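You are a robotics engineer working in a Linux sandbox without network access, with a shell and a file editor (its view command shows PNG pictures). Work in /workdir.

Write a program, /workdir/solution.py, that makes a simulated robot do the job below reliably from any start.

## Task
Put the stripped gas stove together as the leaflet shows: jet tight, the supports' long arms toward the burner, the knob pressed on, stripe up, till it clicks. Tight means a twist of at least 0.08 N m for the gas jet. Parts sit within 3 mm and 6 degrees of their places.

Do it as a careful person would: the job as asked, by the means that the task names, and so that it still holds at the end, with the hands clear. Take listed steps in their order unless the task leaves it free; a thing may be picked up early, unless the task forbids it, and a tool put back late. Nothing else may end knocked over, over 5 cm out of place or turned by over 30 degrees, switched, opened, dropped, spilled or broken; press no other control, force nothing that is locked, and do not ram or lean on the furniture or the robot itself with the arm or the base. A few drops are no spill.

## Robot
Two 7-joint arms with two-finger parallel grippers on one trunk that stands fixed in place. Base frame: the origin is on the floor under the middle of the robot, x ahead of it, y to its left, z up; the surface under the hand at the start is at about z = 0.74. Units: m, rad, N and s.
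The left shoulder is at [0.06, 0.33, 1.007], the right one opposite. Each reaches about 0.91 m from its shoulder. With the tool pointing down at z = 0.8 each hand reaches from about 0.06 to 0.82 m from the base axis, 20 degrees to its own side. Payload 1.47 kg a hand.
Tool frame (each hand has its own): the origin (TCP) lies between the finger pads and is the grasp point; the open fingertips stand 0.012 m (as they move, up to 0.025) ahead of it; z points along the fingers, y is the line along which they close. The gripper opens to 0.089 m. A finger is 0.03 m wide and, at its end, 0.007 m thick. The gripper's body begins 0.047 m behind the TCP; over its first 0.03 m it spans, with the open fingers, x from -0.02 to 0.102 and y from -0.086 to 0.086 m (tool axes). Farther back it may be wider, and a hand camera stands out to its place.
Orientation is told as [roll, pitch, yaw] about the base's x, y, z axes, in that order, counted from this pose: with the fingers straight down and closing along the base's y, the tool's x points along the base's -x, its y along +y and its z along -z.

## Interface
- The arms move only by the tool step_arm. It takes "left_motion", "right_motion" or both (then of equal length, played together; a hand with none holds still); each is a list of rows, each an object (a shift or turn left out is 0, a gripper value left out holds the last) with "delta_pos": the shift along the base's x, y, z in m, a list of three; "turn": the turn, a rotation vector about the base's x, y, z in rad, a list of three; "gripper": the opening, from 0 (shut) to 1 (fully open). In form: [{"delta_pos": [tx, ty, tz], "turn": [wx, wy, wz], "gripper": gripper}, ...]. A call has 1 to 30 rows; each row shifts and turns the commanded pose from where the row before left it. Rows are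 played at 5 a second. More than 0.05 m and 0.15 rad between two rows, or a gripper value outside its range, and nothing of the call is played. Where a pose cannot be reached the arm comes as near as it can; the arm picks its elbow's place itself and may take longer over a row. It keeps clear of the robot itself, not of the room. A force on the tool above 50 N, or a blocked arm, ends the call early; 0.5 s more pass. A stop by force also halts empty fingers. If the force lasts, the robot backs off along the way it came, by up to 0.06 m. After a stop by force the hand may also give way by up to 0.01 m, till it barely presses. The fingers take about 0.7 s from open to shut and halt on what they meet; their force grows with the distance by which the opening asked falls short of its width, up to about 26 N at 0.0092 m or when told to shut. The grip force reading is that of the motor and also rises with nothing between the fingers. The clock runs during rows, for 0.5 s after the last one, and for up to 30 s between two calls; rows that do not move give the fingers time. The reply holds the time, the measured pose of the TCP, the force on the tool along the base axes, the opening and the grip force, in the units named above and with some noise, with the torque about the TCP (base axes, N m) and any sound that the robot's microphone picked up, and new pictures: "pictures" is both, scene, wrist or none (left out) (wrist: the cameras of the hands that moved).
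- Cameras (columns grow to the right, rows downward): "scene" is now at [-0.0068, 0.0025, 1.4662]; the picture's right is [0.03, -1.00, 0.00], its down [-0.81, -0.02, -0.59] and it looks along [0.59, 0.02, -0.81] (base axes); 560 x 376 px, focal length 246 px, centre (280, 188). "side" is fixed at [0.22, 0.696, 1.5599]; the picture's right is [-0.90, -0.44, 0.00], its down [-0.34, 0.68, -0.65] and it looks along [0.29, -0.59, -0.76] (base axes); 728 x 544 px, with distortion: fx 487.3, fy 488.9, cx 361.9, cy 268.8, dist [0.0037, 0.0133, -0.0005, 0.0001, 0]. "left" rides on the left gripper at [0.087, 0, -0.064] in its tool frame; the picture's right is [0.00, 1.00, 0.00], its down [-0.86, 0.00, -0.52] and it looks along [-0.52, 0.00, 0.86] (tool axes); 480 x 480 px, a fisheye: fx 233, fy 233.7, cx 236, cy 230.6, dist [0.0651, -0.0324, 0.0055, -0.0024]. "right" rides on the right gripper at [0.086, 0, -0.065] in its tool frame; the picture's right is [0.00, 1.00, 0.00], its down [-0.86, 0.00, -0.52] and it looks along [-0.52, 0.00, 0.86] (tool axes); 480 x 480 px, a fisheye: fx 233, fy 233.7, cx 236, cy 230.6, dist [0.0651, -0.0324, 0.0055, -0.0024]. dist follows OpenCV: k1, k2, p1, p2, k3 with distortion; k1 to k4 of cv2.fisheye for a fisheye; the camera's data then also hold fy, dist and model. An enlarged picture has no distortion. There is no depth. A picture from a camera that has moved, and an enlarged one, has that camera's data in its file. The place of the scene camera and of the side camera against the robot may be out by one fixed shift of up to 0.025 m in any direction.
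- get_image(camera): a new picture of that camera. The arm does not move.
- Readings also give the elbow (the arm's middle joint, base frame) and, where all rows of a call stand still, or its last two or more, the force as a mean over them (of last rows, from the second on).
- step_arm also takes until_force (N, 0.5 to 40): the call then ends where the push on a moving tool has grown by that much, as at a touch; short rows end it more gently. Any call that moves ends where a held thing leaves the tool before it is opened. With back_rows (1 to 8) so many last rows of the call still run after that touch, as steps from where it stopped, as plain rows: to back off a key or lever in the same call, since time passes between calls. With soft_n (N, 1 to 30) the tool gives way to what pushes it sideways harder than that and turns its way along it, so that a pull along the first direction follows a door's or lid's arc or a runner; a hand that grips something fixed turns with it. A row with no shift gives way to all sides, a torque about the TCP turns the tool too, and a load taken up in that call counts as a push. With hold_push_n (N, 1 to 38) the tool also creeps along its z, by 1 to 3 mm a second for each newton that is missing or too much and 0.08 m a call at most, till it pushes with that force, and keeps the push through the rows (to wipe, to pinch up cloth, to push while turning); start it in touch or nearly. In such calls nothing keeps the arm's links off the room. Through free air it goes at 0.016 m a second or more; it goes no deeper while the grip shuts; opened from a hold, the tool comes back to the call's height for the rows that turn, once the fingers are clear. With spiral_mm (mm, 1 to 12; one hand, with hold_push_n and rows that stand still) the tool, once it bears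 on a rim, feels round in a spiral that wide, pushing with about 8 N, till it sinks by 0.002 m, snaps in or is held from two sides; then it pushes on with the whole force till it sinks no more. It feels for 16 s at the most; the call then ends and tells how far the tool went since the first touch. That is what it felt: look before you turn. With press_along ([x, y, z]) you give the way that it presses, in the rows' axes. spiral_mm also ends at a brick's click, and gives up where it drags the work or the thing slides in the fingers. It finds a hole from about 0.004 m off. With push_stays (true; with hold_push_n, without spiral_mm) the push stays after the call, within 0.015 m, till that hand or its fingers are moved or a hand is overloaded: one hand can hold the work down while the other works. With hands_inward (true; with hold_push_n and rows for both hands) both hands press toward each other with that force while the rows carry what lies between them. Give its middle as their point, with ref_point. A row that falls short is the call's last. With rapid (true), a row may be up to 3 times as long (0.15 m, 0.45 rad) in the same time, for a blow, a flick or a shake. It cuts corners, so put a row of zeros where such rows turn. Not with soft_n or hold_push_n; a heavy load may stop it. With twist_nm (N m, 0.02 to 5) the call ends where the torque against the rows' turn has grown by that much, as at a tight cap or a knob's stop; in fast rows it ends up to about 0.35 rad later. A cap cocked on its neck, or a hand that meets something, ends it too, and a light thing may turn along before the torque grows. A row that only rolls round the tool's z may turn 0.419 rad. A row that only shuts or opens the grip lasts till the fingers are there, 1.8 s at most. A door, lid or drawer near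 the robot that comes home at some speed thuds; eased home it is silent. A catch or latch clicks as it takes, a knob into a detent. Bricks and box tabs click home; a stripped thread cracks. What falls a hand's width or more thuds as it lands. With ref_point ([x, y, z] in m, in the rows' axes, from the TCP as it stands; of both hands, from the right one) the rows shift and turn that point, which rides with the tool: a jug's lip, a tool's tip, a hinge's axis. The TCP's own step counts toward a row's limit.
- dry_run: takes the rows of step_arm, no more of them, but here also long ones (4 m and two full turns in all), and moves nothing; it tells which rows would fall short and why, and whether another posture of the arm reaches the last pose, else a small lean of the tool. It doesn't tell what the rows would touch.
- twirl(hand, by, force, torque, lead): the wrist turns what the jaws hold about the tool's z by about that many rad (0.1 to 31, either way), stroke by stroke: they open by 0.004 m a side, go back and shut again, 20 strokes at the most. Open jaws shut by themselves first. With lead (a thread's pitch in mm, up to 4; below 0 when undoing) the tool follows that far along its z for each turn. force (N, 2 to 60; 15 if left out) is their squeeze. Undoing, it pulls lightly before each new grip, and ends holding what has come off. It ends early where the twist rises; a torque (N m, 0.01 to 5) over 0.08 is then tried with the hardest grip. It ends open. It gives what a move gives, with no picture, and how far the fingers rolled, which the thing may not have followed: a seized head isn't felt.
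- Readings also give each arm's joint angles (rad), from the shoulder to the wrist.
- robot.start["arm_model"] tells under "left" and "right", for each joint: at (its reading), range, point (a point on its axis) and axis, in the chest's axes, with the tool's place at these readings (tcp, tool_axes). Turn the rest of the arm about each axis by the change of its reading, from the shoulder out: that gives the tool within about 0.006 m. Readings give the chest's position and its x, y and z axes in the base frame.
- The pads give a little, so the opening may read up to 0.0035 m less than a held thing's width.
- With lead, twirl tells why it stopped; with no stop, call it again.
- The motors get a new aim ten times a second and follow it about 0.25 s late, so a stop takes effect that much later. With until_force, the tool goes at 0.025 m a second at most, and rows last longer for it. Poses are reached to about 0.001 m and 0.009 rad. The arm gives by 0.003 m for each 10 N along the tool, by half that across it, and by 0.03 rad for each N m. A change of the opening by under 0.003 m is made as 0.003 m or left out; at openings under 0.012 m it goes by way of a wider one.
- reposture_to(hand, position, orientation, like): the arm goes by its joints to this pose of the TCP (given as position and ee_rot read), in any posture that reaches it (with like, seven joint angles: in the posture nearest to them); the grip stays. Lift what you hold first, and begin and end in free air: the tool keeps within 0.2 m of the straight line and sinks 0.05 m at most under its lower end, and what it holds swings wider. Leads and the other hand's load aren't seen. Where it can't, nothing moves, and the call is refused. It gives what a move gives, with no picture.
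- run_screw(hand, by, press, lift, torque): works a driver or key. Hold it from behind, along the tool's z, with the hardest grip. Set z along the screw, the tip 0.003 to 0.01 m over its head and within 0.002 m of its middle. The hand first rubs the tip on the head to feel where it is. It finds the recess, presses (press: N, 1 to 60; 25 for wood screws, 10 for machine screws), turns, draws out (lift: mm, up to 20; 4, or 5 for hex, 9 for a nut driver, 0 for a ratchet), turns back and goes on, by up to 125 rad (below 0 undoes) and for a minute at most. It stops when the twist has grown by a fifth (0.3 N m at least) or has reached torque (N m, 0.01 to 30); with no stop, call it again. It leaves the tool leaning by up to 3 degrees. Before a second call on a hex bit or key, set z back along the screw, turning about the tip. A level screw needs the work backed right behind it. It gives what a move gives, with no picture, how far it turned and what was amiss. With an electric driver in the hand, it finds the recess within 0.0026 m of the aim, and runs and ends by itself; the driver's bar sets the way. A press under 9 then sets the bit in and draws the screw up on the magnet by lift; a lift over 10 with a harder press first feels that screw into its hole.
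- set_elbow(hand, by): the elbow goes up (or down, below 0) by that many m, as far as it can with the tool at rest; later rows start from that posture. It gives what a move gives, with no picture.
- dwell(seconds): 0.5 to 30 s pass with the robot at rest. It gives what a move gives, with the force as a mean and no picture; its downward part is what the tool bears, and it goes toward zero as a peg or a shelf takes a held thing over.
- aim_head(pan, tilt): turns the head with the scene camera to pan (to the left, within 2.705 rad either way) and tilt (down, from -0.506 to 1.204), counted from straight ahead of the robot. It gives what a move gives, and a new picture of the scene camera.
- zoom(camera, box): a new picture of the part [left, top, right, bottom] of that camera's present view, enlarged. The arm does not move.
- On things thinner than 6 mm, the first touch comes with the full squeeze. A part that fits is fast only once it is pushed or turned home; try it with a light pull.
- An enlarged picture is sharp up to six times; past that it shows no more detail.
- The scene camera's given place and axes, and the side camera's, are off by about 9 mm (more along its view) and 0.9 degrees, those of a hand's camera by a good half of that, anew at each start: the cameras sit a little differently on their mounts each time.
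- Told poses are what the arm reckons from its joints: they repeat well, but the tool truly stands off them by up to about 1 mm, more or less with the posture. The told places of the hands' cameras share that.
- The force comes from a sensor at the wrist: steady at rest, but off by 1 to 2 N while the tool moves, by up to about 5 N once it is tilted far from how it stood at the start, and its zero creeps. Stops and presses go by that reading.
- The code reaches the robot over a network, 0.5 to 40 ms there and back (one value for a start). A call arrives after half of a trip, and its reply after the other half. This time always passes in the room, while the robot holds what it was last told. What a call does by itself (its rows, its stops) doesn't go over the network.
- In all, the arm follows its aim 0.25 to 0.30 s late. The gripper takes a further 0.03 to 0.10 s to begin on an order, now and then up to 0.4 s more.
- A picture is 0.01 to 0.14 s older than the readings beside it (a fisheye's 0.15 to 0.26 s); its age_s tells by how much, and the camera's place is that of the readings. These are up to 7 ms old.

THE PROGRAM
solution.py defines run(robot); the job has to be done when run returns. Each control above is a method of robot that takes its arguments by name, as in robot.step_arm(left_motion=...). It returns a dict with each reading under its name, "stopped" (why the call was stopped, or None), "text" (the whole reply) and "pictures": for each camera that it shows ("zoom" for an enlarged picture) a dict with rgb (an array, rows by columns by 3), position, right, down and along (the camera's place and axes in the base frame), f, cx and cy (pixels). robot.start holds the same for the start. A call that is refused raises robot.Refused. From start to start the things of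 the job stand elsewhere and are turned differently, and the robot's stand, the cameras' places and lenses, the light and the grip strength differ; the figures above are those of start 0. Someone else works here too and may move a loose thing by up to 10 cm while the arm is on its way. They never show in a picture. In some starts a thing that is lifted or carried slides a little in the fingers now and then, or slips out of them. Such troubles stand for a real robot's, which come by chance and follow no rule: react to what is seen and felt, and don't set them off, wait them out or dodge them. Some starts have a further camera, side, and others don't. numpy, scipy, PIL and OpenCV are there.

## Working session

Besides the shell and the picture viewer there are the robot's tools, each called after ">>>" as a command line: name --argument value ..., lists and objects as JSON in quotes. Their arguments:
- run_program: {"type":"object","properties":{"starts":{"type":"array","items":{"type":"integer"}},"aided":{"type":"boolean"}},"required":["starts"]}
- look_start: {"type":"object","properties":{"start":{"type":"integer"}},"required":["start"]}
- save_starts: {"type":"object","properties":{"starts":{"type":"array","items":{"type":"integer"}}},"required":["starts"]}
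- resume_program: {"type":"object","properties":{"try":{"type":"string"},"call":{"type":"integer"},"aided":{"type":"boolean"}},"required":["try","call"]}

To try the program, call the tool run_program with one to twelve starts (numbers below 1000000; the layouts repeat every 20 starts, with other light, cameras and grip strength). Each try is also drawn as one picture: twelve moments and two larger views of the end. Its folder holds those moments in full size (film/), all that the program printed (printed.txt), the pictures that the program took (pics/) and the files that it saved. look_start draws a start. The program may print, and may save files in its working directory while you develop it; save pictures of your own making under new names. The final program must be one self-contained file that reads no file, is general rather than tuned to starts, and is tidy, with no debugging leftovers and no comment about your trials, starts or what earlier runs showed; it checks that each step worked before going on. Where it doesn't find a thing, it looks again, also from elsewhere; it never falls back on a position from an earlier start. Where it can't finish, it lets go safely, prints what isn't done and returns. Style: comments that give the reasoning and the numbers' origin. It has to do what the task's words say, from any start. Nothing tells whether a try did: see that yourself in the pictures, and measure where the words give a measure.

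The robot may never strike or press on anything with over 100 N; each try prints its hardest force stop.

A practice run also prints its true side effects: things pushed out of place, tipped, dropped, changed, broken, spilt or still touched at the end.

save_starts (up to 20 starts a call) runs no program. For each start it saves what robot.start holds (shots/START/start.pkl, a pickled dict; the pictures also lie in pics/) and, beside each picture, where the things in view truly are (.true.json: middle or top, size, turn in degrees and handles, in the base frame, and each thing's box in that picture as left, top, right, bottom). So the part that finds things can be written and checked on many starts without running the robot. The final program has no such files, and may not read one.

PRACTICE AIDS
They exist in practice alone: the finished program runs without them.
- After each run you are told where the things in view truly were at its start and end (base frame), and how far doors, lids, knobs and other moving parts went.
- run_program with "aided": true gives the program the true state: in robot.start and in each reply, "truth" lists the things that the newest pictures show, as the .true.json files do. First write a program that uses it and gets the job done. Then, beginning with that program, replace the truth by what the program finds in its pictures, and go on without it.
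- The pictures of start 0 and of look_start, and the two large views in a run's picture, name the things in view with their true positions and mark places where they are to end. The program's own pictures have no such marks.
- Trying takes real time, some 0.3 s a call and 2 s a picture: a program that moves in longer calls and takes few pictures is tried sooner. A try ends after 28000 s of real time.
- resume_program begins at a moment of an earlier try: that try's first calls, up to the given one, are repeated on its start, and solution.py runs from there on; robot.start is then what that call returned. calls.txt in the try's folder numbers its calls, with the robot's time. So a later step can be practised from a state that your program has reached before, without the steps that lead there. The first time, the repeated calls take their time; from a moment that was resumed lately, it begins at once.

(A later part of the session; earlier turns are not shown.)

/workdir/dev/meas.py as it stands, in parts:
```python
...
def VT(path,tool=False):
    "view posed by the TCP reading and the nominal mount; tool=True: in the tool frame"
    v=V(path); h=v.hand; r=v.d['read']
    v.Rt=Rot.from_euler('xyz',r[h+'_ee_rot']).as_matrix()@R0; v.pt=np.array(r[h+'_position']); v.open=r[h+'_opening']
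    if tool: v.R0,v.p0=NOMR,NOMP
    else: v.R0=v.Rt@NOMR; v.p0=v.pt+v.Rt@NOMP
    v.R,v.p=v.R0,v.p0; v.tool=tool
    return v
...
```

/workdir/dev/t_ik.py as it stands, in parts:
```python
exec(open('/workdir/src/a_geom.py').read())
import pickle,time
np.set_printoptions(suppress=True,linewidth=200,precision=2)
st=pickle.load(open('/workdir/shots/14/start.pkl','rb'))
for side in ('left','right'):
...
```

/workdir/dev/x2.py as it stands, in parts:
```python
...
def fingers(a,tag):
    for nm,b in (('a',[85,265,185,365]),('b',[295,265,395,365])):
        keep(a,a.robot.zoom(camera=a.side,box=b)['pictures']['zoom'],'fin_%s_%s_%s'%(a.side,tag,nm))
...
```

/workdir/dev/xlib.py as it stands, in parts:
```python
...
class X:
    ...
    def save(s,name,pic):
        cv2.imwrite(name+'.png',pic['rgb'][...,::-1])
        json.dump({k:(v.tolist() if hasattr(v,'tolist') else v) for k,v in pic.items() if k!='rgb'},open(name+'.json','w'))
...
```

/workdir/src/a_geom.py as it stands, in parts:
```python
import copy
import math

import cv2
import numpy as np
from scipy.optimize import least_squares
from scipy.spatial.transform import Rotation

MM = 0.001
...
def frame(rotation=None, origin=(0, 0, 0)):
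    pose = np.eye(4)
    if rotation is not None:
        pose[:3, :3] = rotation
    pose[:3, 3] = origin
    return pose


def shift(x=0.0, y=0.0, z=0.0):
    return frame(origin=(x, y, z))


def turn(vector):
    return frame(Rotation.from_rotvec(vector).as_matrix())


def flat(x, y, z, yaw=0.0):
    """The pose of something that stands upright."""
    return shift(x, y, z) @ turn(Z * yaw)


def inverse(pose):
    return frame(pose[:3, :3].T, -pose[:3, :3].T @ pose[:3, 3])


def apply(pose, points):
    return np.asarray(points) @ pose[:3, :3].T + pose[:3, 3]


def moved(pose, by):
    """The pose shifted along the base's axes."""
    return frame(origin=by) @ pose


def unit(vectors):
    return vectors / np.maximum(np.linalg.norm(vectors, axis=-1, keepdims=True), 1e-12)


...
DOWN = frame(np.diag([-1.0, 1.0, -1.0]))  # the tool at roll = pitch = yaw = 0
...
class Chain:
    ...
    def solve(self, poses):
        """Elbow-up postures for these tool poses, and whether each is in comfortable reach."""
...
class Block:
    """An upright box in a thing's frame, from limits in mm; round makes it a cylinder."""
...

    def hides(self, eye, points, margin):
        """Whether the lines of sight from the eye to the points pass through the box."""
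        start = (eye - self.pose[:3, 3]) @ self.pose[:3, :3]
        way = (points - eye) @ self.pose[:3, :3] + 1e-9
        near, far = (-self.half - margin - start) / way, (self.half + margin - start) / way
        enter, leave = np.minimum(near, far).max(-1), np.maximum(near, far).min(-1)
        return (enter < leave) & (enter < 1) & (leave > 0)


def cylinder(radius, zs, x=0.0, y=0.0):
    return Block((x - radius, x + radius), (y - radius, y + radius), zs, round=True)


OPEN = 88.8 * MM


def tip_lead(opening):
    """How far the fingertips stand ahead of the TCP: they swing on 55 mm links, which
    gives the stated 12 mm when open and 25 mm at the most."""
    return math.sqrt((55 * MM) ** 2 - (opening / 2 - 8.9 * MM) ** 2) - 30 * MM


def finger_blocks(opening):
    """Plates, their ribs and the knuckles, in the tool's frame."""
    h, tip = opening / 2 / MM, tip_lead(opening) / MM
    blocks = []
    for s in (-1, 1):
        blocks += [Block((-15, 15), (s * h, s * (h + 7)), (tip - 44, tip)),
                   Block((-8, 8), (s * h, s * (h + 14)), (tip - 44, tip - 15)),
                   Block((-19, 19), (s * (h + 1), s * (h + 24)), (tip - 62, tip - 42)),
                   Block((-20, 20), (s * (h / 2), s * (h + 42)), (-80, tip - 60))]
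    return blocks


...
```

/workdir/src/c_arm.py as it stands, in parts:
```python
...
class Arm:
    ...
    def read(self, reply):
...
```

View /workdir/view/m.png

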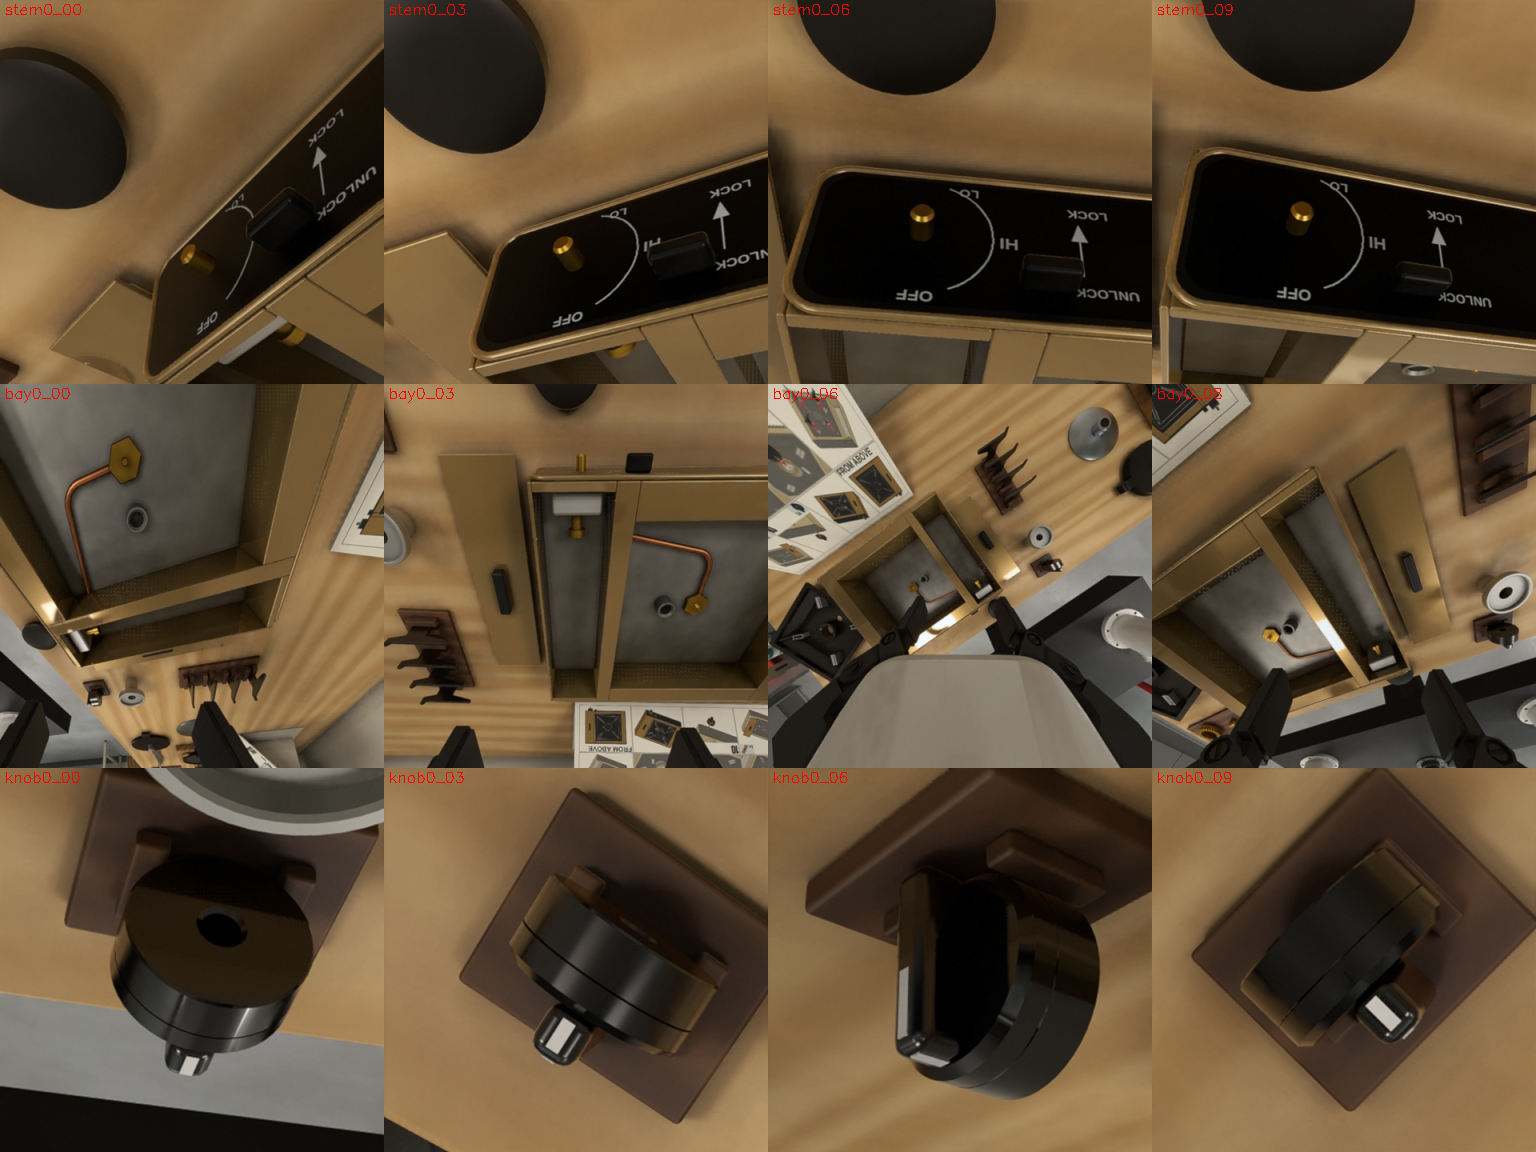

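View /workdir/view/m2.png

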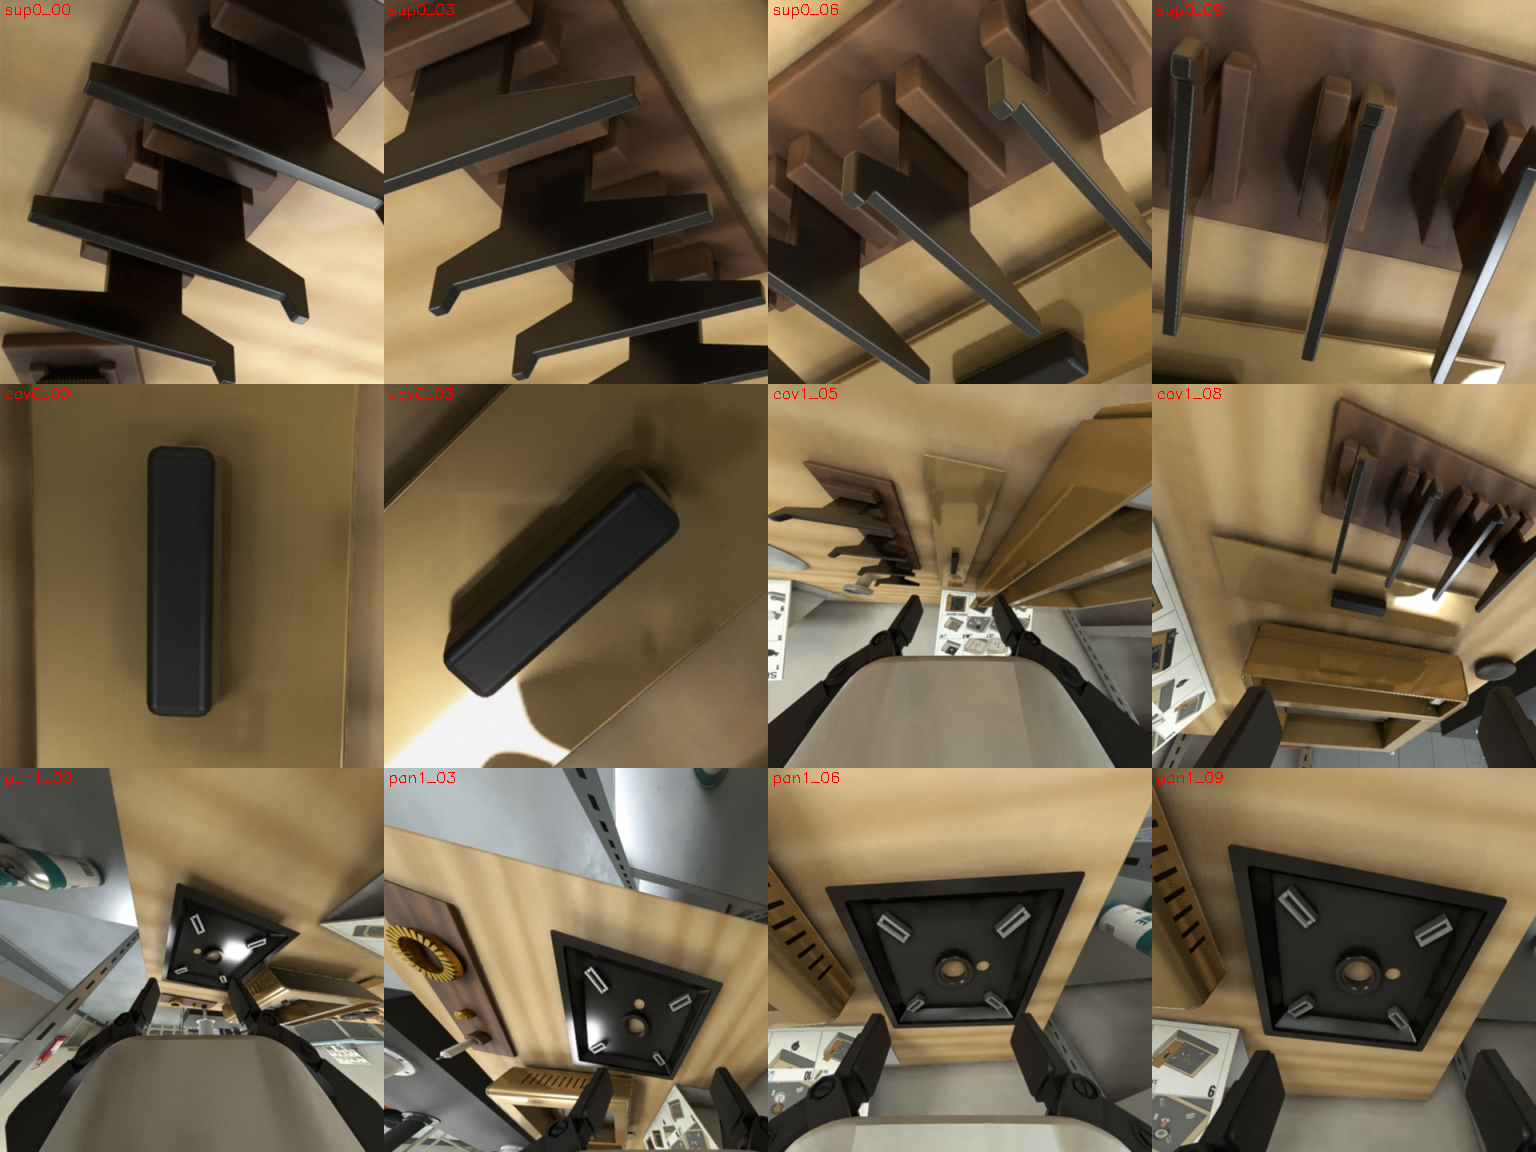

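```bash
cd /workdir; python - <<'E'
s=open('src/a_geom.py').read()
a=s.index("    def hides(self, eye"); b=s.index("def cylinder(")
s=s[:a]+'''    def hides(self, eye, points, margin):
        """Whether the lines of sight from the eye to the points pass through it, grown by the margin."""
        start = (eye - self.pose[:3, 3]) @ self.pose[:3, :3]
        way = (points - eye) @ self.pose[:3, :3] + 1e-9
        near, far = (-self.half - margin - start) / way, (self.half + margin - start) / way
        enter, leave = np.minimum(near, far).max(-1), np.maximum(near, far).min(-1)
        if self.corner:
            a, b = (way[..., :2] ** 2).sum(-1), way[..., :2] @ start[:2]
            root = np.sqrt(np.maximum(b * b - a * (start[:2] @ start[:2] - (self.corner + margin) ** 2), 0))
            enter, leave = np.maximum(enter, (-b - root) / a), np.minimum(leave, (-b + root) / a)
        return (enter < leave) & (enter < 1) & (leave > 0)

    def flanks(self, eye):
        """The two straight edges of a cylinder's outline, as seen from the eye."""
        x, y, _ = apply(inverse(self.pose), eye)
        spread = math.acos(min(1, self.corner / math.hypot(x, y)))
        heights = np.linspace(-0.75, 0.75, int(np.clip(self.half[2] / MM, 3, 16))) * self.half[2]
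        points = [(self.corner * math.cos(a), self.corner * math.sin(a), z)
                  for a in math.atan2(y, x) + np.array([-spread, spread]) for z in heights]
        return np.c_[apply(self.pose, points), np.tile(self.pose[:3, 2], (len(points), 1))]


'''+s[b:]
s=s.replace("from scipy.optimize import least_squares\n","")
s=s.replace("import math\n","import math\nfrom functools import cached_property\n",1)
s=s.replace("Block((-15, 15), (s * h, s * (h + 7)), (tip - 44, tip))","Block((-15.5, 15.5), (s * h, s * (h + 7.7)), (tip - 44, tip))")
s=s.replace("(tip - 44, tip - 15))","(tip - 44, tip - 16))")
open('src/a_geom.py','w').write(s)
E
cat > src/b_vision.py <<'E'


# ---------------------------------------------------------------------------
# Seeing: a shape is a set of edges, matched to the edges of a picture.
# Edges are rows of (point, tangent); they are written down in mm.
# ---------------------------------------------------------------------------

def ring(radius, z, x=0.0, y=0.0):
    a = np.linspace(0, math.tau, int(np.clip(3 * radius, 12, 48)), endpoint=False)
    points = np.c_[x + radius * np.cos(a), y + radius * np.sin(a), z + 0 * a]
    return np.c_[points * MM, -np.sin(a), np.cos(a), 0 * a]


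def line(*corners):
    """Edges from corner to corner, sampled clear of the rounded corners."""
    rows = []
    for a, b in zip(np.array(corners[:-1], float), np.array(corners[1:], float)):
        length = np.linalg.norm(b - a)
        trim = min(0.3, 0.06 + 1.2 / length)
        for s in np.linspace(trim, 1 - trim, int(np.clip(1.4 * math.sqrt(length), 3, 18))):
            rows.append([*(a + (b - a) * s) * MM, *(b - a) / length])
    return np.array(rows)


def rectangle(xs, ys, z):
    return line(*[(xs[i], ys[j], z) for i, j in ((0, 0), (1, 0), (1, 1), (0, 1), (0, 0))])


def placed(pose, edges):
    return np.c_[apply(pose, edges[:, :3]), edges[:, 3:] @ pose[:3, :3].T]


class Shape:
    """Edges; solids that hide some of them; cylinders whose flanks show; and spots of known colour."""

    def __init__(self, edges, solids=(), flanks=(), spots=None):
        self.edges, self.solids, self.flanks = np.vstack(edges), list(solids), list(flanks)
        self.spots = {colour: np.array(points) * MM for colour, points in (spots or {}).items()}
        self.middle = (self.edges[:, :3].min(0) + self.edges[:, :3].max(0)) / 2
        self.radius = np.linalg.norm(self.edges[:, :3] - self.middle, axis=1).max()

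    def outline(self, pose, eye):
        """The edges, in the shape's frame, that it doesn't itself hide from the eye."""
        eye = apply(inverse(pose), eye)
        edges = np.vstack([self.edges] + [block.flanks(eye) for block in self.flanks])
        for block in self.solids + self.flanks:
            edges = edges[~block.hides(eye, edges[:, :3], -0.3 * MM)]
        return edges


class View:
    """A pinhole picture with its camera's pose; cover lists blocks that stand in its way."""

    def __init__(self, rgb, camera, focal, centre, cover=()):
        self.rgb, self.camera, self.focal, self.cover = rgb, camera, focal, list(cover)
        self.centre = np.array(centre) - 0.5  # given from the picture's corner, not its first pixel
        self.eye = camera[:3, 3]
        self.size = np.array(rgb.shape[1::-1])

    def project(self, points):
        local = (points - self.eye) @ self.camera[:3, :3]
        return self.centre + self.focal * local[..., :2] / np.maximum(local[..., 2:], MM)

    def rays(self, pixels):
        local = np.concatenate([(pixels - self.centre) / self.focal, np.ones_like(pixels[..., :1])], -1)
        return local @ self.camera[:3, :3].T

    def shows(self, points):
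        pixels = self.project(points)
        seen = ((pixels > 3) & (pixels < self.size - 4)).all(-1)
        for block in self.cover:
            seen &= ~block.hides(self.eye, points, 0.6 * MM)
        return seen

    def normals(self, edges):
        """Where the edges lie in the picture, and the directions across them."""
        pixels = self.project(edges[:, :3])
        along = unit(self.project(edges[:, :3] + 0.1 * MM * edges[:, 3:]) - pixels)
        return pixels, np.c_[-along[:, 1], along[:, 0]]

    @cached_property
    def gradient(self):
        smooth = cv2.GaussianBlur(self.rgb.astype(np.float32), (0, 0), 0.9)
        return cv2.Scharr(smooth, -1, 1, 0) / 32, cv2.Scharr(smooth, -1, 0, 1) / 32

    @cached_property
    def faint(self):
        """The weakest slope that counts as an edge: well over this picture's grain."""
        return max(1.0, 2.2 * float(np.median(np.linalg.norm(self.gradient[0][::4, ::4], axis=2))))

    @cached_property
    def edge_distance(self):
        """For each of 12 directions, every pixel's distance to the nearest edge that faces that way."""
        gx, gy = self.gradient
        strongest = (gx * gx + gy * gy).argmax(2)[..., None]
        gx, gy = (np.take_along_axis(g, strongest, 2)[..., 0] for g in (gx, gy))
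        found = cv2.Canny((16 * gx).astype(np.int16), (16 * gy).astype(np.int16),
                          16 * self.faint, 32 * self.faint, L2gradient=True) > 0
        facing = np.arctan2(gy, gx) * 12 / math.pi
        return np.array([cv2.distanceTransform(1 - (found & (np.abs((facing - k + 6) % 12 - 6) < 1.3)).astype(np.uint8),
                                               cv2.DIST_L2, 3) for k in range(12)])

    def nearest_edges(self, edges, reach):
        """Look across each model edge, reach pixels either way, for the picture's edge."""
        pixels, across = self.normals(edges)
        steps = np.arange(-reach - 0.5, reach + 0.6, 0.5)
        at = (pixels[:, None] + across[:, None] * steps[:, None]).astype(np.float32)
        gx, gy = (cv2.remap(g, at[..., 0], at[..., 1], cv2.INTER_LINEAR) for g in self.gradient)
        nx, ny = across[:, 0, None, None], across[:, 1, None, None]
        slope, aslant = np.linalg.norm(gx * nx + gy * ny, axis=2), np.linalg.norm(gy * nx - gx * ny, axis=2)
        middle = slope[:, 1:-1]
        peak = (middle >= slope[:, :-2]) & (middle > slope[:, 2:]) & (middle > 1.5 * self.faint) & (middle > 2 * aslant[:, 1:-1])
        merit = peak * np.sqrt(middle) * np.exp(-1.5 * (steps[1:-1] / reach) ** 2)
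        row, best = np.arange(len(edges)), merit.argmax(1)
        a, b, c = (slope[row, best + k] for k in range(3))
        offset = steps[best + 1] + 0.25 * (a - c) / np.minimum(a - 2 * b + c, -1e-6)
        return pixels + across * offset[:, None], across, merit[row, best] > 0

    def pixel(self, point):
        """The size of a pixel at that point."""
        return max(float((point - self.eye) @ self.camera[:3, 2]), 0.02) / self.focal


def edge_scores(shape, pose, offsets, views, slack):
    """How well the outline, shifted by each offset, lies on edges: 0 to 1."""
    total, count = np.zeros(len(offsets)), np.zeros(len(offsets))
    for view in views:
        edges = placed(pose, shape.outline(pose, view.eye - offsets.mean(0)))
        for block in view.cover:
            edges = edges[~block.hides(view.eye - offsets.mean(0), edges[:, :3], MM)]
        edges = edges[::1 + len(edges) // 120]
        across = view.normals(edges + np.r_[offsets.mean(0), 0, 0, 0])[1]
        facing = np.rint(np.arctan2(across[:, 1], across[:, 0]) * 12 / math.pi).astype(int) % 12
        pixels = np.rint(view.project(edges[:, :3] + offsets[:, None])).astype(int)
        inside = ((pixels >= 0) & (pixels < view.size)).all(2)
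        pixels *= inside[..., None]
        reach = 1.5 + slack / view.pixel(pose[:3, 3] + offsets.mean(0))
        near = np.maximum(0, 1 - (view.edge_distance[facing, pixels[..., 1], pixels[..., 0]] / reach) ** 2)
        total += (near * inside).sum(1)
        count += inside.sum(1)
    return total / np.maximum(count, max(1, 0.8 * count.max()))


def grid(reach, step, axes=(X, Y)):
    ticks = np.arange(-math.ceil(reach / step), math.ceil(reach / step) + 1) * step
    return np.stack(np.meshgrid(*[ticks] * len(axes)), -1).reshape(-1, len(axes)) @ np.array(axes)


def search(shape, poses, views, reach, step, axes=(X, Y)):
    """The best match among these poses, each shifted over a grid; then again on finer grids."""
    while True:
        offsets = grid(reach, step, axes)
        scores = np.array([edge_scores(shape, pose, offsets, views, step) for pose in poses])
        which, where = np.unravel_index(scores.argmax(), scores.shape)
        best = moved(poses[which], offsets[where])
        if step < 0.7 * MM:
            return best
        poses = [moved(pose, offsets[where]) for pose in poses]
        reach, step = 1.5 * step, step / 2


def refine(shape, pose, views, spread, axes=np.eye(3), reach=1.2 * MM):
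    """Fit the pose to the edges near it. spread is how far it may be out in its three
    shifts and three turns about the given axes. Returns the pose and the share of
    the visible outline that was found."""
    centre = apply(pose, shape.middle)
    pivot = frame(axes, centre)

    def posed(change):
        return pivot @ shift(*change[:3]) @ turn(change[3:]) @ inverse(pivot) @ pose

    change, spread, share = np.zeros(6), np.array(spread, float), 0.0
    for scale in (1, 0.7, 0.45, 0.3, 0.2):
        matches, visible = [], 0
        for view in views:
            edges = shape.outline(posed(change), view.eye)
            edges = edges[view.shows(apply(posed(change), edges[:, :3]))]
            if len(edges):
                pixels = max(2.0, scale * reach / view.pixel(centre))
                at, across, found = view.nearest_edges(placed(posed(change), edges), pixels)
                matches.append((view, edges[found, :3], at[found], across[found]))
                visible += len(edges)
        if sum(len(match[1]) for match in matches) < 12:
            return pose, 0.0

        def misses(change):
            return np.concatenate([((view.project(apply(posed(change), points)) - at) * across).sum(1)
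                                   for view, points, at, across in matches])

        for _ in range(3):
            miss = misses(change)
            slopes = np.array([(misses(change + 1e-5 * e) - miss) / 1e-5 for e in np.eye(6)])
            # Robust weights; neighbouring samples err together, so each counts as 1.5 px unsure.
            weights = 1 / (1 + (miss / max(0.7, pixels / 4)) ** 2) / 1.5 ** 2
            change = change - np.linalg.solve(slopes * weights @ slopes.T + np.diag(spread ** -2),
                                              slopes * weights @ miss + change * spread ** -2)
        share = (np.abs(misses(change)) < 1.5).sum() / visible
    return posed(change), share


# The hand camera's drawn place in the tool's frame; it really sits up to 10 mm off.
MOUNT = frame(np.array([Y, unit(np.array([-0.856, 0, -0.517])), unit(np.array([-0.517, 0, 0.856]))]).T,
              (0.0863, 0, -0.0654))

# The open fingers' outline from that camera: the plate's outer side and end, the pad's
# end and far side, and the rib.
FINGERS = Shape([line(*[(x, side * (44.4 + y), z) for x, y, z in ends]) for side in (-1, 1) for ends in (
    ((15, 7.74, 9.5), (15, 7.74, 2)), ((15, 7.74, 2), (15, 7.74, -5)), ((15, 2, 10.9), (15, 7, 10.9)),
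    ((11, 0.3, 11.4), (0, 0.3, 11.4)), ((0, 0.3, 11.4), (-11, 0.3, 11.4)),
    ((-15.2, 0.3, 7), (-15.2, 0.3, -10)), ((-15.2, 0.3, -10), (-15.2, 0.3, -26)),
    ((8, 14, -7), (8, 14, -24)))])
FINGER_BOXES = ([85, 265, 185, 365], [295, 265, 395, 365])


def find_mount(pictures):
    """The camera's true place in the tool's frame, from enlarged pictures of the fingers."""
    views = [View(p["rgb"], MOUNT, p["f"], (p["cx"], p["cy"])) for p in pictures]
    pose = search(FINGERS, [np.eye(4)], views, 14 * MM, 2 * MM, (X, Y, Z))
    pose, share = refine(FINGERS, pose, views, [5 * MM] * 3 + [0.01] * 3)
    return inverse(pose) @ MOUNT, share
E
cat > dev/off.py <<'E'
"offline: load saved pictures with the program's own classes"
import json,glob,pickle,os,time
for _f in ('a_geom','b_vision'): exec(open('/workdir/src/%s.py'%_f).read())
np.set_printoptions(suppress=True,linewidth=200,precision=2)
def pic(path):
    d=json.load(open(path+'.json')); d['rgb']=cv2.imread(path+'.png')[...,::-1].copy(); d['name']=os.path.basename(path); return d
def pics(pat): return [pic(f[:-4]) for f in sorted(glob.glob(pat+'.png'))]
def toolof(d):
    h=d['hand']; r=d['read']; return frame(Rotation.from_euler('xyz',r[h+'_ee_rot']).as_matrix(),r[h+'_position'])@DOWN
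_m={}
def mount(d,h):
    f=d+'/mount_%s.npy'%h
    if not os.path.exists(f):
        P=pics(d+'/fin_%s_*'%h); np.save(f,find_mount(P[:12])[0])
    return np.load(f)
def load(d,pat):
    out=[]
    for p in pics(d+'/'+pat):
        T=toolof(p); v=View(p['rgb'],T@mount(d,p['hand']),p['f'],(p['cx'],p['cy']),[b.at(T) for b in finger_blocks(p['read'][p['hand']+'_opening'])]+[Block((-40,30),(-45,45),(-130,-47)).at(T)])
        v.name=p['name']; v.tool=T; out.append(v)
    return out
def truthof(d):
    T={}
    for t in pickle.load(open(d+'/start.pkl','rb'))['truth']: T.setdefault(t['name'],[]).append(t)
    return T
def overlay(v,items,sc=1):
    im=cv2.resize(v.rgb[...,::-1].copy(),None,fx=sc,fy=sc,interpolation=cv2.INTER_CUBIC)
    for shape,pose in items:
        e=placed(pose,shape.outline(pose,v.eye)); e=e[v.shows(e[:,:3])]
        for q in v.project(e[:,:3]): cv2.circle(im,tuple(int(round(((a+0.5)*sc-0.5)*16)) for a in q),16,(0,255,0),-1,cv2.LINE_AA,4)
    cv2.putText(im,getattr(v,'name',''),(4,14),0,0.5,(0,0,255),1); return im
def sheet(ims,out='/workdir/view/m.png',cols=4,sc=0.8):
    ims=[cv2.resize(i,(int(480*sc),int(480*sc)),interpolation=cv2.INTER_AREA) for i in ims]
    while len(ims)%cols: ims.append(ims[0]*0)
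    cv2.imwrite(out,np.vstack([np.hstack(ims[r:r+cols]) for r in range(0,len(ims),cols)]))
def fitdims(make,par,free,sets,reaches=(1.5,1,0.6,0.35,0.25),spread=(5e-3,5e-3,1e-5,1e-5,1e-5,0.1)):
    "sets: list of [pose, views]; make(par)->Shape; joint fit of dims (mm) and poses"
    from scipy.optimize import least_squares
    par=dict(par); sp=np.array(spread); dof=np.where(sp>1e-4)[0]
    for reach in reaches:
        sh=make(par); obs=[]
        for k,(pose,views) in enumerate(sets):
            for v in views:
                eye=apply(inverse(pose),v.eye); e=np.vstack([sh.edges]+[b.flanks(eye) for b in sh.flanks]); ok=v.shows(apply(pose,e[:,:3]))
                for b in sh.solids+sh.flanks: ok&=~b.hides(eye,e[:,:3],-0.3*MM)
                if ok.sum()<3: continue
                at,ac,f=v.nearest_edges(placed(pose,e[ok]),max(2,reach*MM/v.pixel(pose[:3,3])))
                obs.append((k,v,eye,np.where(ok)[0][f],at[f],ac[f],ok.sum()))
        def allp(s,eye): return np.vstack([s.edges]+[b.flanks(eye) for b in s.flanks])[:,:3]
        base=[allp(sh,o[2]) for o in obs]; D=[]
        for n in free:
            for eps in (1e-4,-1e-4):
                s2=make({**par,n:par[n]+eps}); d=[allp(s2,o[2]) for o in obs]
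                if all(a.shape==b.shape for a,b in zip(d,base)): break
            D.append([((a-b)/eps)[o[3]] for a,b,o in zip(d,base,obs)])
        base=[b[o[3]] for b,o in zip(base,obs)]; D=[np.stack([d[i] for d in D],-1) for i in range(len(obs))]
        nf=len(free)
        def ps(x):
            o=[]
            for k,(pose,_) in enumerate(sets):
                c=np.zeros(6); c[dof]=x[nf+k*len(dof):nf+(k+1)*len(dof)]*MM
                o.append(frame(origin=pose[:3,3]+c[:3])@turn(c[3:])@frame(pose[:3,:3]))
            return o
        def res(x):
            P=ps(x)
            return np.concatenate([((v.project(apply(P[k],b+d@x[:nf]))-at)*ac).sum(1) for (k,v,_,_,at,ac,_),b,d in zip(obs,base,D)]+[x*0.3])
        r=least_squares(res,np.zeros(nf+len(sets)*len(dof)),loss='cauchy',f_scale=max(0.7,reach*2),max_nfev=10)
        for n,x in zip(free,r.x): par[n]+=x
        for s,p in zip(sets,ps(r.x)): s[0]=p
    e=res(r.x); print('share %.2f med %.2f'%((np.abs(e)<1.5).sum()/sum(o[6] for o in obs),np.median(np.abs(e))),', '.join('%s=%.2f'%(k,par[k]) for k in free))
    return par
E
cat > dev/t1.py <<'E'
exec(open('/workdir/dev/off.py').read())
Q=pickle.load(open('/workdir/dev/q7.pkl','rb'))
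for s in (8,19,2,7):
    d=f'/workdir/runs/008_start{s}'
    print(s,np.array([Q[s]['c%d'%i] for i in range(6)])*1e3)
    for h in ('left','right'):
        P=pics(d+'/fin_%s_*'%h)
        for k in (0,4,8):
            t=time.time(); M,sh=find_mount(P[k:k+4]); e=inverse(MOUNT)@M
            print('  ',h,np.r_[e[:3,3],Rotation.from_matrix(e[:3,:3]).as_rotvec()]*1e3,'%.2f %.1fs'%(sh,time.time()-t))
E
OMP_NUM_THREADS=1 python dev/t1.py
```

```text
8 [-0.98 -0.26 -2.19  5.13  5.48  0.28]
   left [-0.57 -0.55 -1.79  4.05  3.74  1.07] 0.91 0.3s
   left [-0.7  -0.51 -1.85  4.71  4.54  0.74] 0.89 0.3s
   left [-0.95 -0.59 -1.78  3.48  6.2  -0.5 ] 0.87 0.3s
   right [  0.54  -3.38  -1.25   1.79 -11.74   8.14] 0.98 0.3s
   right [  0.45  -3.43  -1.26   1.21 -11.23   7.77] 0.96 0.3s
   right [  0.62  -3.37  -1.25   1.93 -12.23   8.35] 0.98 0.3s
19 [-2.39  0.41  4.9  -0.12  1.2  -1.34]
   left [-2.34  0.37  4.93 -1.16  0.72  0.21] 0.97 0.3s
   left [-2.49  0.36  4.94 -1.21  1.88 -0.04] 0.93 0.3s
   left [-2.69  0.33  4.96 -1.66  3.35 -0.91] 0.98 0.3s
   right [-1.61 -1.61 -3.72  5.19 -0.03 -7.55] 0.98 0.3s
   right [-1.54 -1.55 -3.72  5.85 -0.47 -7.09] 0.95 0.3s
   right [-1.38 -1.6  -3.71  5.46 -1.62 -6.79] 0.98 0.3s
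2 [-2.77  0.62 -2.28 -8.78  0.54  4.62]
   left [-2.58  0.91 -2.35 -5.34 -0.33  4.47] 0.95 0.3s
   left [-2.78  0.72 -2.28 -7.2   1.03  3.93] 0.95 0.3s
   left [-2.92  0.78 -2.3  -6.88  2.05  3.57] 1.00 0.3s
   right [ 3.13  0.3  -0.37  0.65 -1.25 -2.17] 0.98 0.3s
   right [ 3.06  0.3  -0.38  0.69 -0.64 -2.31] 0.95 0.3s
   right [ 3.09  0.23 -0.36 -0.03 -1.08 -2.27] 0.98 0.3s
7 [-1.56 -5.02  1.25  0.71  8.14 -9.58]
   left [-1.56 -4.81  1.14  2.59  8.34 -8.87] 0.90 0.3s
   left [-1.6  -4.89  1.17  1.97  8.69 -8.73] 0.97 0.3s
   left [-1.61 -4.9   1.16  1.41  8.54 -9.24] 0.94 0.3s
   right [7.34 3.27 0.44 1.83 2.13 0.02] 0.99 0.3s
   right [ 7.08  3.2   0.45  0.88  4.   -0.64] 0.98 0.3s
   right [7.47 3.18 0.49 0.46 1.58 0.94] 0.94 0.3s
```

```bash
cd /workdir; export OMP_NUM_THREADS=1; cat >> dev/off.py <<'E'
def rectify(v,plane,half,c=(0,0),tick=10,gain=1.0):
    "picture of the plane's x (right), y (up), 480 px for 2*half mm"
    t=(np.arange(480)+0.5)/240*half-half; xx,yy=np.meshgrid(t+c[0],-t+c[1])
    u=v.project(apply(plane,np.stack([xx,yy,0*xx],-1)*MM)).astype(np.float32)
    im=cv2.remap(v.rgb[...,::-1].copy(),u[...,0],u[...,1],cv2.INTER_CUBIC)
    im=(255*(im/255.)**(1/gain)).astype(np.uint8)
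    for k in range(-400,401,tick):
        x=int((k-c[0]+half)/half*240); y=int((half-k+c[1])/half*240)
        for j in range(-400,401,tick):
            yj=int((half-j+c[1])/half*240)
            if 0<=x<480 and 0<=yj<480: cv2.circle(im,(x,yj),1,(255,255,0),-1)
        if 0<=x<480: cv2.putText(im,str(k),(x-8,475),0,0.35,(255,0,0),1)
        if 0<=y<480: cv2.putText(im,str(k),(1,y+4),0,0.35,(255,0,0),1)
    cv2.putText(im,v.name,(30,14),0,0.5,(0,0,255),1); return im
UP=turn(X*math.pi/2)
def tpose(T,n,i=0,z=None):
    t=T[n][i]; return flat(*t['centre'][:2],t['foot_top_z'][0] if z is None else z,math.radians(t['yaw']))
def facing(vs,p,d):
    return sorted(vs,key=lambda v:-unit(v.eye-p[:3,3])@(p[:3,:3]@unit(np.array(d,float))))
E
cat > dev/t2.py <<'E'
exec(open('/workdir/dev/off.py').read())
d='/workdir/runs/008_start2'; T=truthof(d); ims=[]
p=tpose(T,'pan support',1); vs=load(d,'sup0_*')
ims+=[rectify(facing(vs,p,(0,-1,0))[0],p@shift(0,-0.002,0)@UP,45,(0,25),gain=1.5),rectify(facing(vs,p,(0,1,0))[0],p@shift(0,0.002,0)@UP,45,(0,25),gain=1.5)]
p=tpose(T,'drip pan'); vs=load(d,'pan1_*')
ims+=[rectify(facing(vs,p,(0,0,1))[0],p@shift(0,0,0.0275),120,tick=20,gain=1.5),rectify(facing(vs,p,(0,0,1))[0],p@turn(Z*math.pi/4)@shift(0,0,0.016),30,(90,0),gain=1.5)]
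d='/workdir/runs/008_start19'; T=truthof(d)
S=flat(0.53754,0.11092,0.74,-math.pi/2); vs=load(d,'stem0_*')
ims+=[rectify(facing(vs,S@shift(0.14,-0.14,0.04),(0,-1,0))[0],S@shift(0,-0.137,0)@UP,55,(140,40),gain=1.3)]
vs=load(d,'bay0_*'); v=facing(vs,S@shift(0.15,0,0.078),(0,0,1))[0]
ims+=[rectify(v,S@shift(0,0,0.078),160,(100,0),tick=20),rectify([v for v in vs if '03' in v.name][0],S@shift(0,0,0.078),55,(145,-105))]
p=tpose(T,'gas knob',z=0.768); vs=load(d,'knob0_*')
ims+=[rectify(facing(vs,p,(0,0,1))[0],p@shift(0,0,0.0175),30,gain=1.5)]
sheet(ims,sc=1)
E
python dev/t2.py
```

```text
(no output)
```

View /workdir/view/m.png

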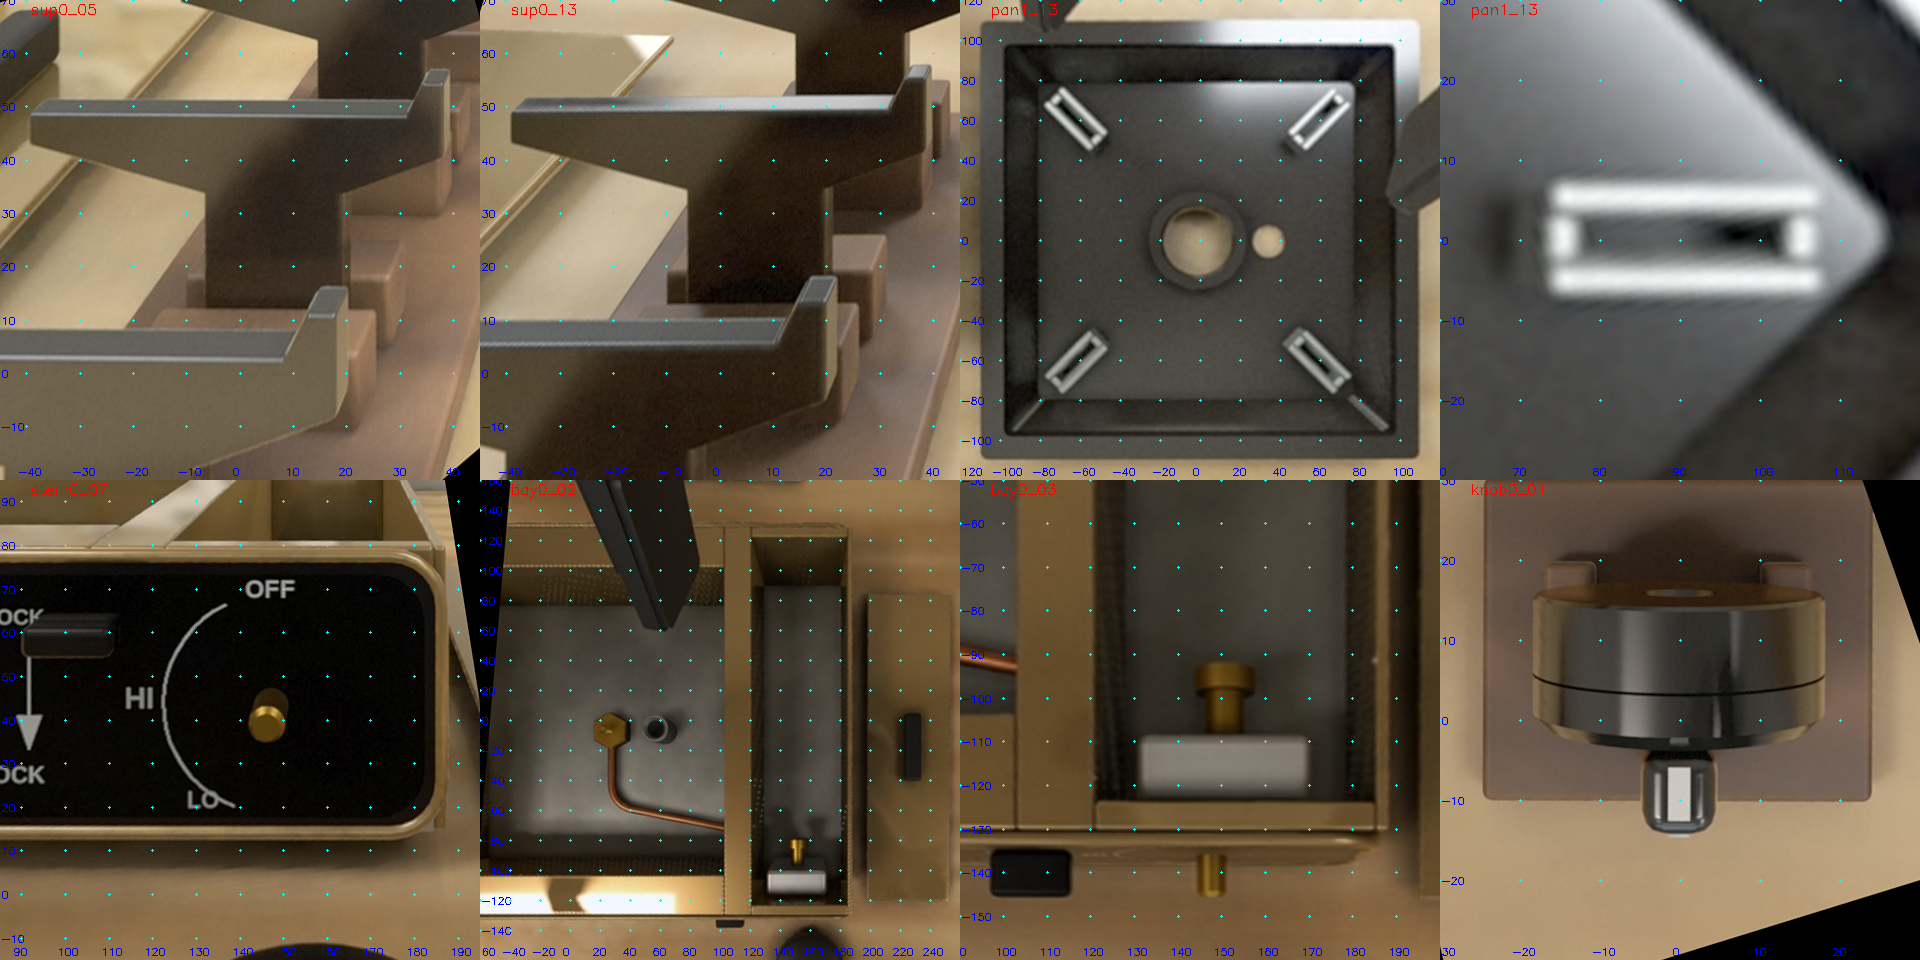

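```bash
cd /workdir; export OMP_NUM_THREADS=1; cat > dev/t3.py <<'E'
exec(open('/workdir/dev/off.py').read())
import sys
from types import SimpleNamespace as NS
D=[f'/workdir/runs/008_start{s}' for s in (8,19,2,7)]
def jet(p):
    p=NS(**p); return Shape([ring(p.r1,p.z1),ring(p.r2,p.z2),ring(p.r3,0)],[cylinder(5.5,(0,15.7))],[cylinder(p.r2,(0,p.z2))])
def ign(p):
    p=NS(**p); return Shape([ring(p.r1,p.z1),ring(p.r2,p.z2)],[cylinder(10,(0,15))],[cylinder(p.r2,(20,p.z2)),cylinder(p.r3,(p.z1,65))])
def crown(p):
    p=NS(**p); return Shape([ring(p.r1,p.z1),ring(p.r2,p.z1),ring(p.r3,p.z3),ring(p.r4,p.z4)],[cylinder(p.r3,(p.z3,p.z1))])
def cup(p):
    p=NS(**p); return Shape([ring(p.r1,p.z1),ring(p.r2,p.z2),ring(p.r3,p.z3),ring(p.r4,p.z4),ring(p.r5,0)],[cylinder(27,(p.z4,44.5))],[cylinder(p.r5,(0,p.z4))])
def cap(p):
    p=NS(**p); return Shape([ring(p.r1,p.z1),ring(p.r1,p.z2),ring(p.r3,0)],[cylinder(p.r1,(p.z2,p.z1))])
def cover(p):
    p=NS(**p); return Shape([rectangle((p.x0,p.x1),(p.y0,p.y1),p.z),rectangle((-p.hx,p.hx),(-p.hy,p.hy),p.hz)],[Block((-6,6),(-25,25),(10,24))])
def sup(p):
    p=NS(**p); E=[]
    for y in (-p.t,p.t): E.append(line(*[(x,y,z) for x,z in ((p.x0,15),(p.x0,p.z0),(-39,p.z1),(-39,p.z2),(p.x2,p.z2),(p.x3,p.z3),(p.x4,p.z3),(p.x4,p.z4),(p.x1,p.z0),(p.x1,15))]))
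    return Shape(E,[Block((-39,39),(-2,2),(43,49)),Block((-6,20),(-2,2),(0,45)),Block((-22,29),(-2,2),(38.5,45))])
def pan(p):
    p=NS(**p); E=[rectangle((-p.a,p.a),(-p.a,p.a),p.z),rectangle((-p.b,p.b),(-p.b,p.b),p.z),ring(p.r1,p.z1),ring(p.r2,p.z1),ring(p.r3,p.z3,p.hx)]
    for k in range(4): E.append(placed(turn(Z*(k+0.5)*math.pi/2),np.vstack([rectangle((p.s0,p.s1),(-p.sy,p.sy),p.sz),rectangle((p.i0,p.i1),(-p.iy,p.iy),p.sz)])))
    return Shape(E)
def bay(p):
    p=NS(**p); return Shape([rectangle((-103,103),(-103,103),p.z),rectangle((p.x0,p.x1),(p.y0,p.y1),p.z),rectangle((p.X0,p.X1),(p.Y0,p.Y1),p.z)])
def knob(p):
    p=NS(**p); U=shift(0,0.0145,0.0195)@UP
    return Shape([placed(U,np.vstack([ring(p.r,p.z0),ring(p.r,p.z1),ring(p.r2,p.z2),line((-p.w,p.ty,p.t0),(p.w,p.ty,p.t0),(p.w,p.ty,p.t1),(-p.w,p.ty,p.t1),(-p.w,p.ty,p.t0)),rectangle((-p.w,p.w),(p.f0,p.f1),p.fz)]+[line((s*p.bx,p.by,20),(s*p.bx,p.by,27)) for s in (-1,1)]))],[Block((-4.5,4.5),(-17,17),(17,28.5),pose=U)],[cylinder(p.r,(p.z0,p.z1)).at(U)])
J=dict(jet=(jet,'gas jet','jet0_*',dict(r1=3.5,z1=18,r2=7.5,z2=13.5,r3=7.3)),
 ign=(ign,'spark igniter','ign0_*',dict(r1=3.2,z1=57,r2=6,z2=53,r3=1.1)),
 crown=(crown,'burner crown','crown0_*',dict(r1=28,z1=16,r2=18.5,r3=28,z3=6,r4=28,z4=11)),
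 cup=(cup,'burner cup','cup0_*',dict(r1=27.2,z1=50.5,r2=24.5,z2=51,r3=8.5,z3=45,r4=27,z4=39,r5=15)),
 cap=(cap,'burner cap','cap0_*',dict(r1=29,z1=14,z2=6,r3=17)),
 cover=(cover,'canister bay cover','cov?_*',dict(x0=-35,x1=35,y0=-130.5,y1=130.5,z=10,hx=6,hy=25,hz=24)),
 sup=(sup,'pan support','sup0_*',dict(t=2,x0=-6,z0=34.5,z1=43.5,z2=49,x2=32,x3=35,z3=55,x4=39,z4=41,x1=20)),
 pan=(pan,'drip pan','pan?_*',dict(a=110,z=27.5,b=97,r1=24,z1=20,r2=17.5,r3=8,z3=2,hx=41,s0=73.5,s1=106.5,sy=7,sz=16,i0=77,i1=103,iy=3.5)),
 knob=(knob,'gas knob','knob0_*',dict(r=19.5,z0=0,z1=15,r2=17,z2=17.5,w=1.5,ty=17.3,t0=20,t1=27,f0=4,f1=15,fz=29,bx=4.7,by=15)))
ims=[]
for n in sys.argv[1:]:
    make,name,pat,par=J[n]; sets=[]
    for d in D:
        T=truthof(d); p=tpose(T,name,1 if n=='sup' else 0,0.7485 if n=='knob' else None); vs=[v for v in load(d,pat) if v.focal>300]
        if vs: sets.append([p,vs])
    rnd=n in('jet','ign','crown','cup','cap')
    par=fitdims(make,par,list(par),sets,spread=(5e-3,5e-3,1e-5,1e-5,1e-5,1e-5 if rnd else 0.1))
    p,vs=sets[1]
    ims+=[overlay(v,[(make(par),p)]) for v in vs[::max(1,len(vs)//4)][:4]]
sheet(ims)
E
time python dev/t3.py jet ign crown cup
```

```text
share 0.76 med 0.60 r1=4.00, z1=17.92, r2=7.99, z2=13.82, r3=7.76
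share 0.78 med 0.63 r1=3.50, z1=57.98, r2=5.98, z2=54.90, r3=0.99
share 0.59 med 0.60 r1=28.86, z1=15.93, r2=19.46, r3=29.01, z3=10.76, r4=29.01, z4=10.77
share 0.80 med 0.59 r1=27.51, z1=50.88, r2=24.97, z2=50.84, r3=8.61, z3=44.36, r4=27.97, z4=39.73, r5=14.03
real	0m8.826s
user	0m8.358s
sys	0m0.408s
```

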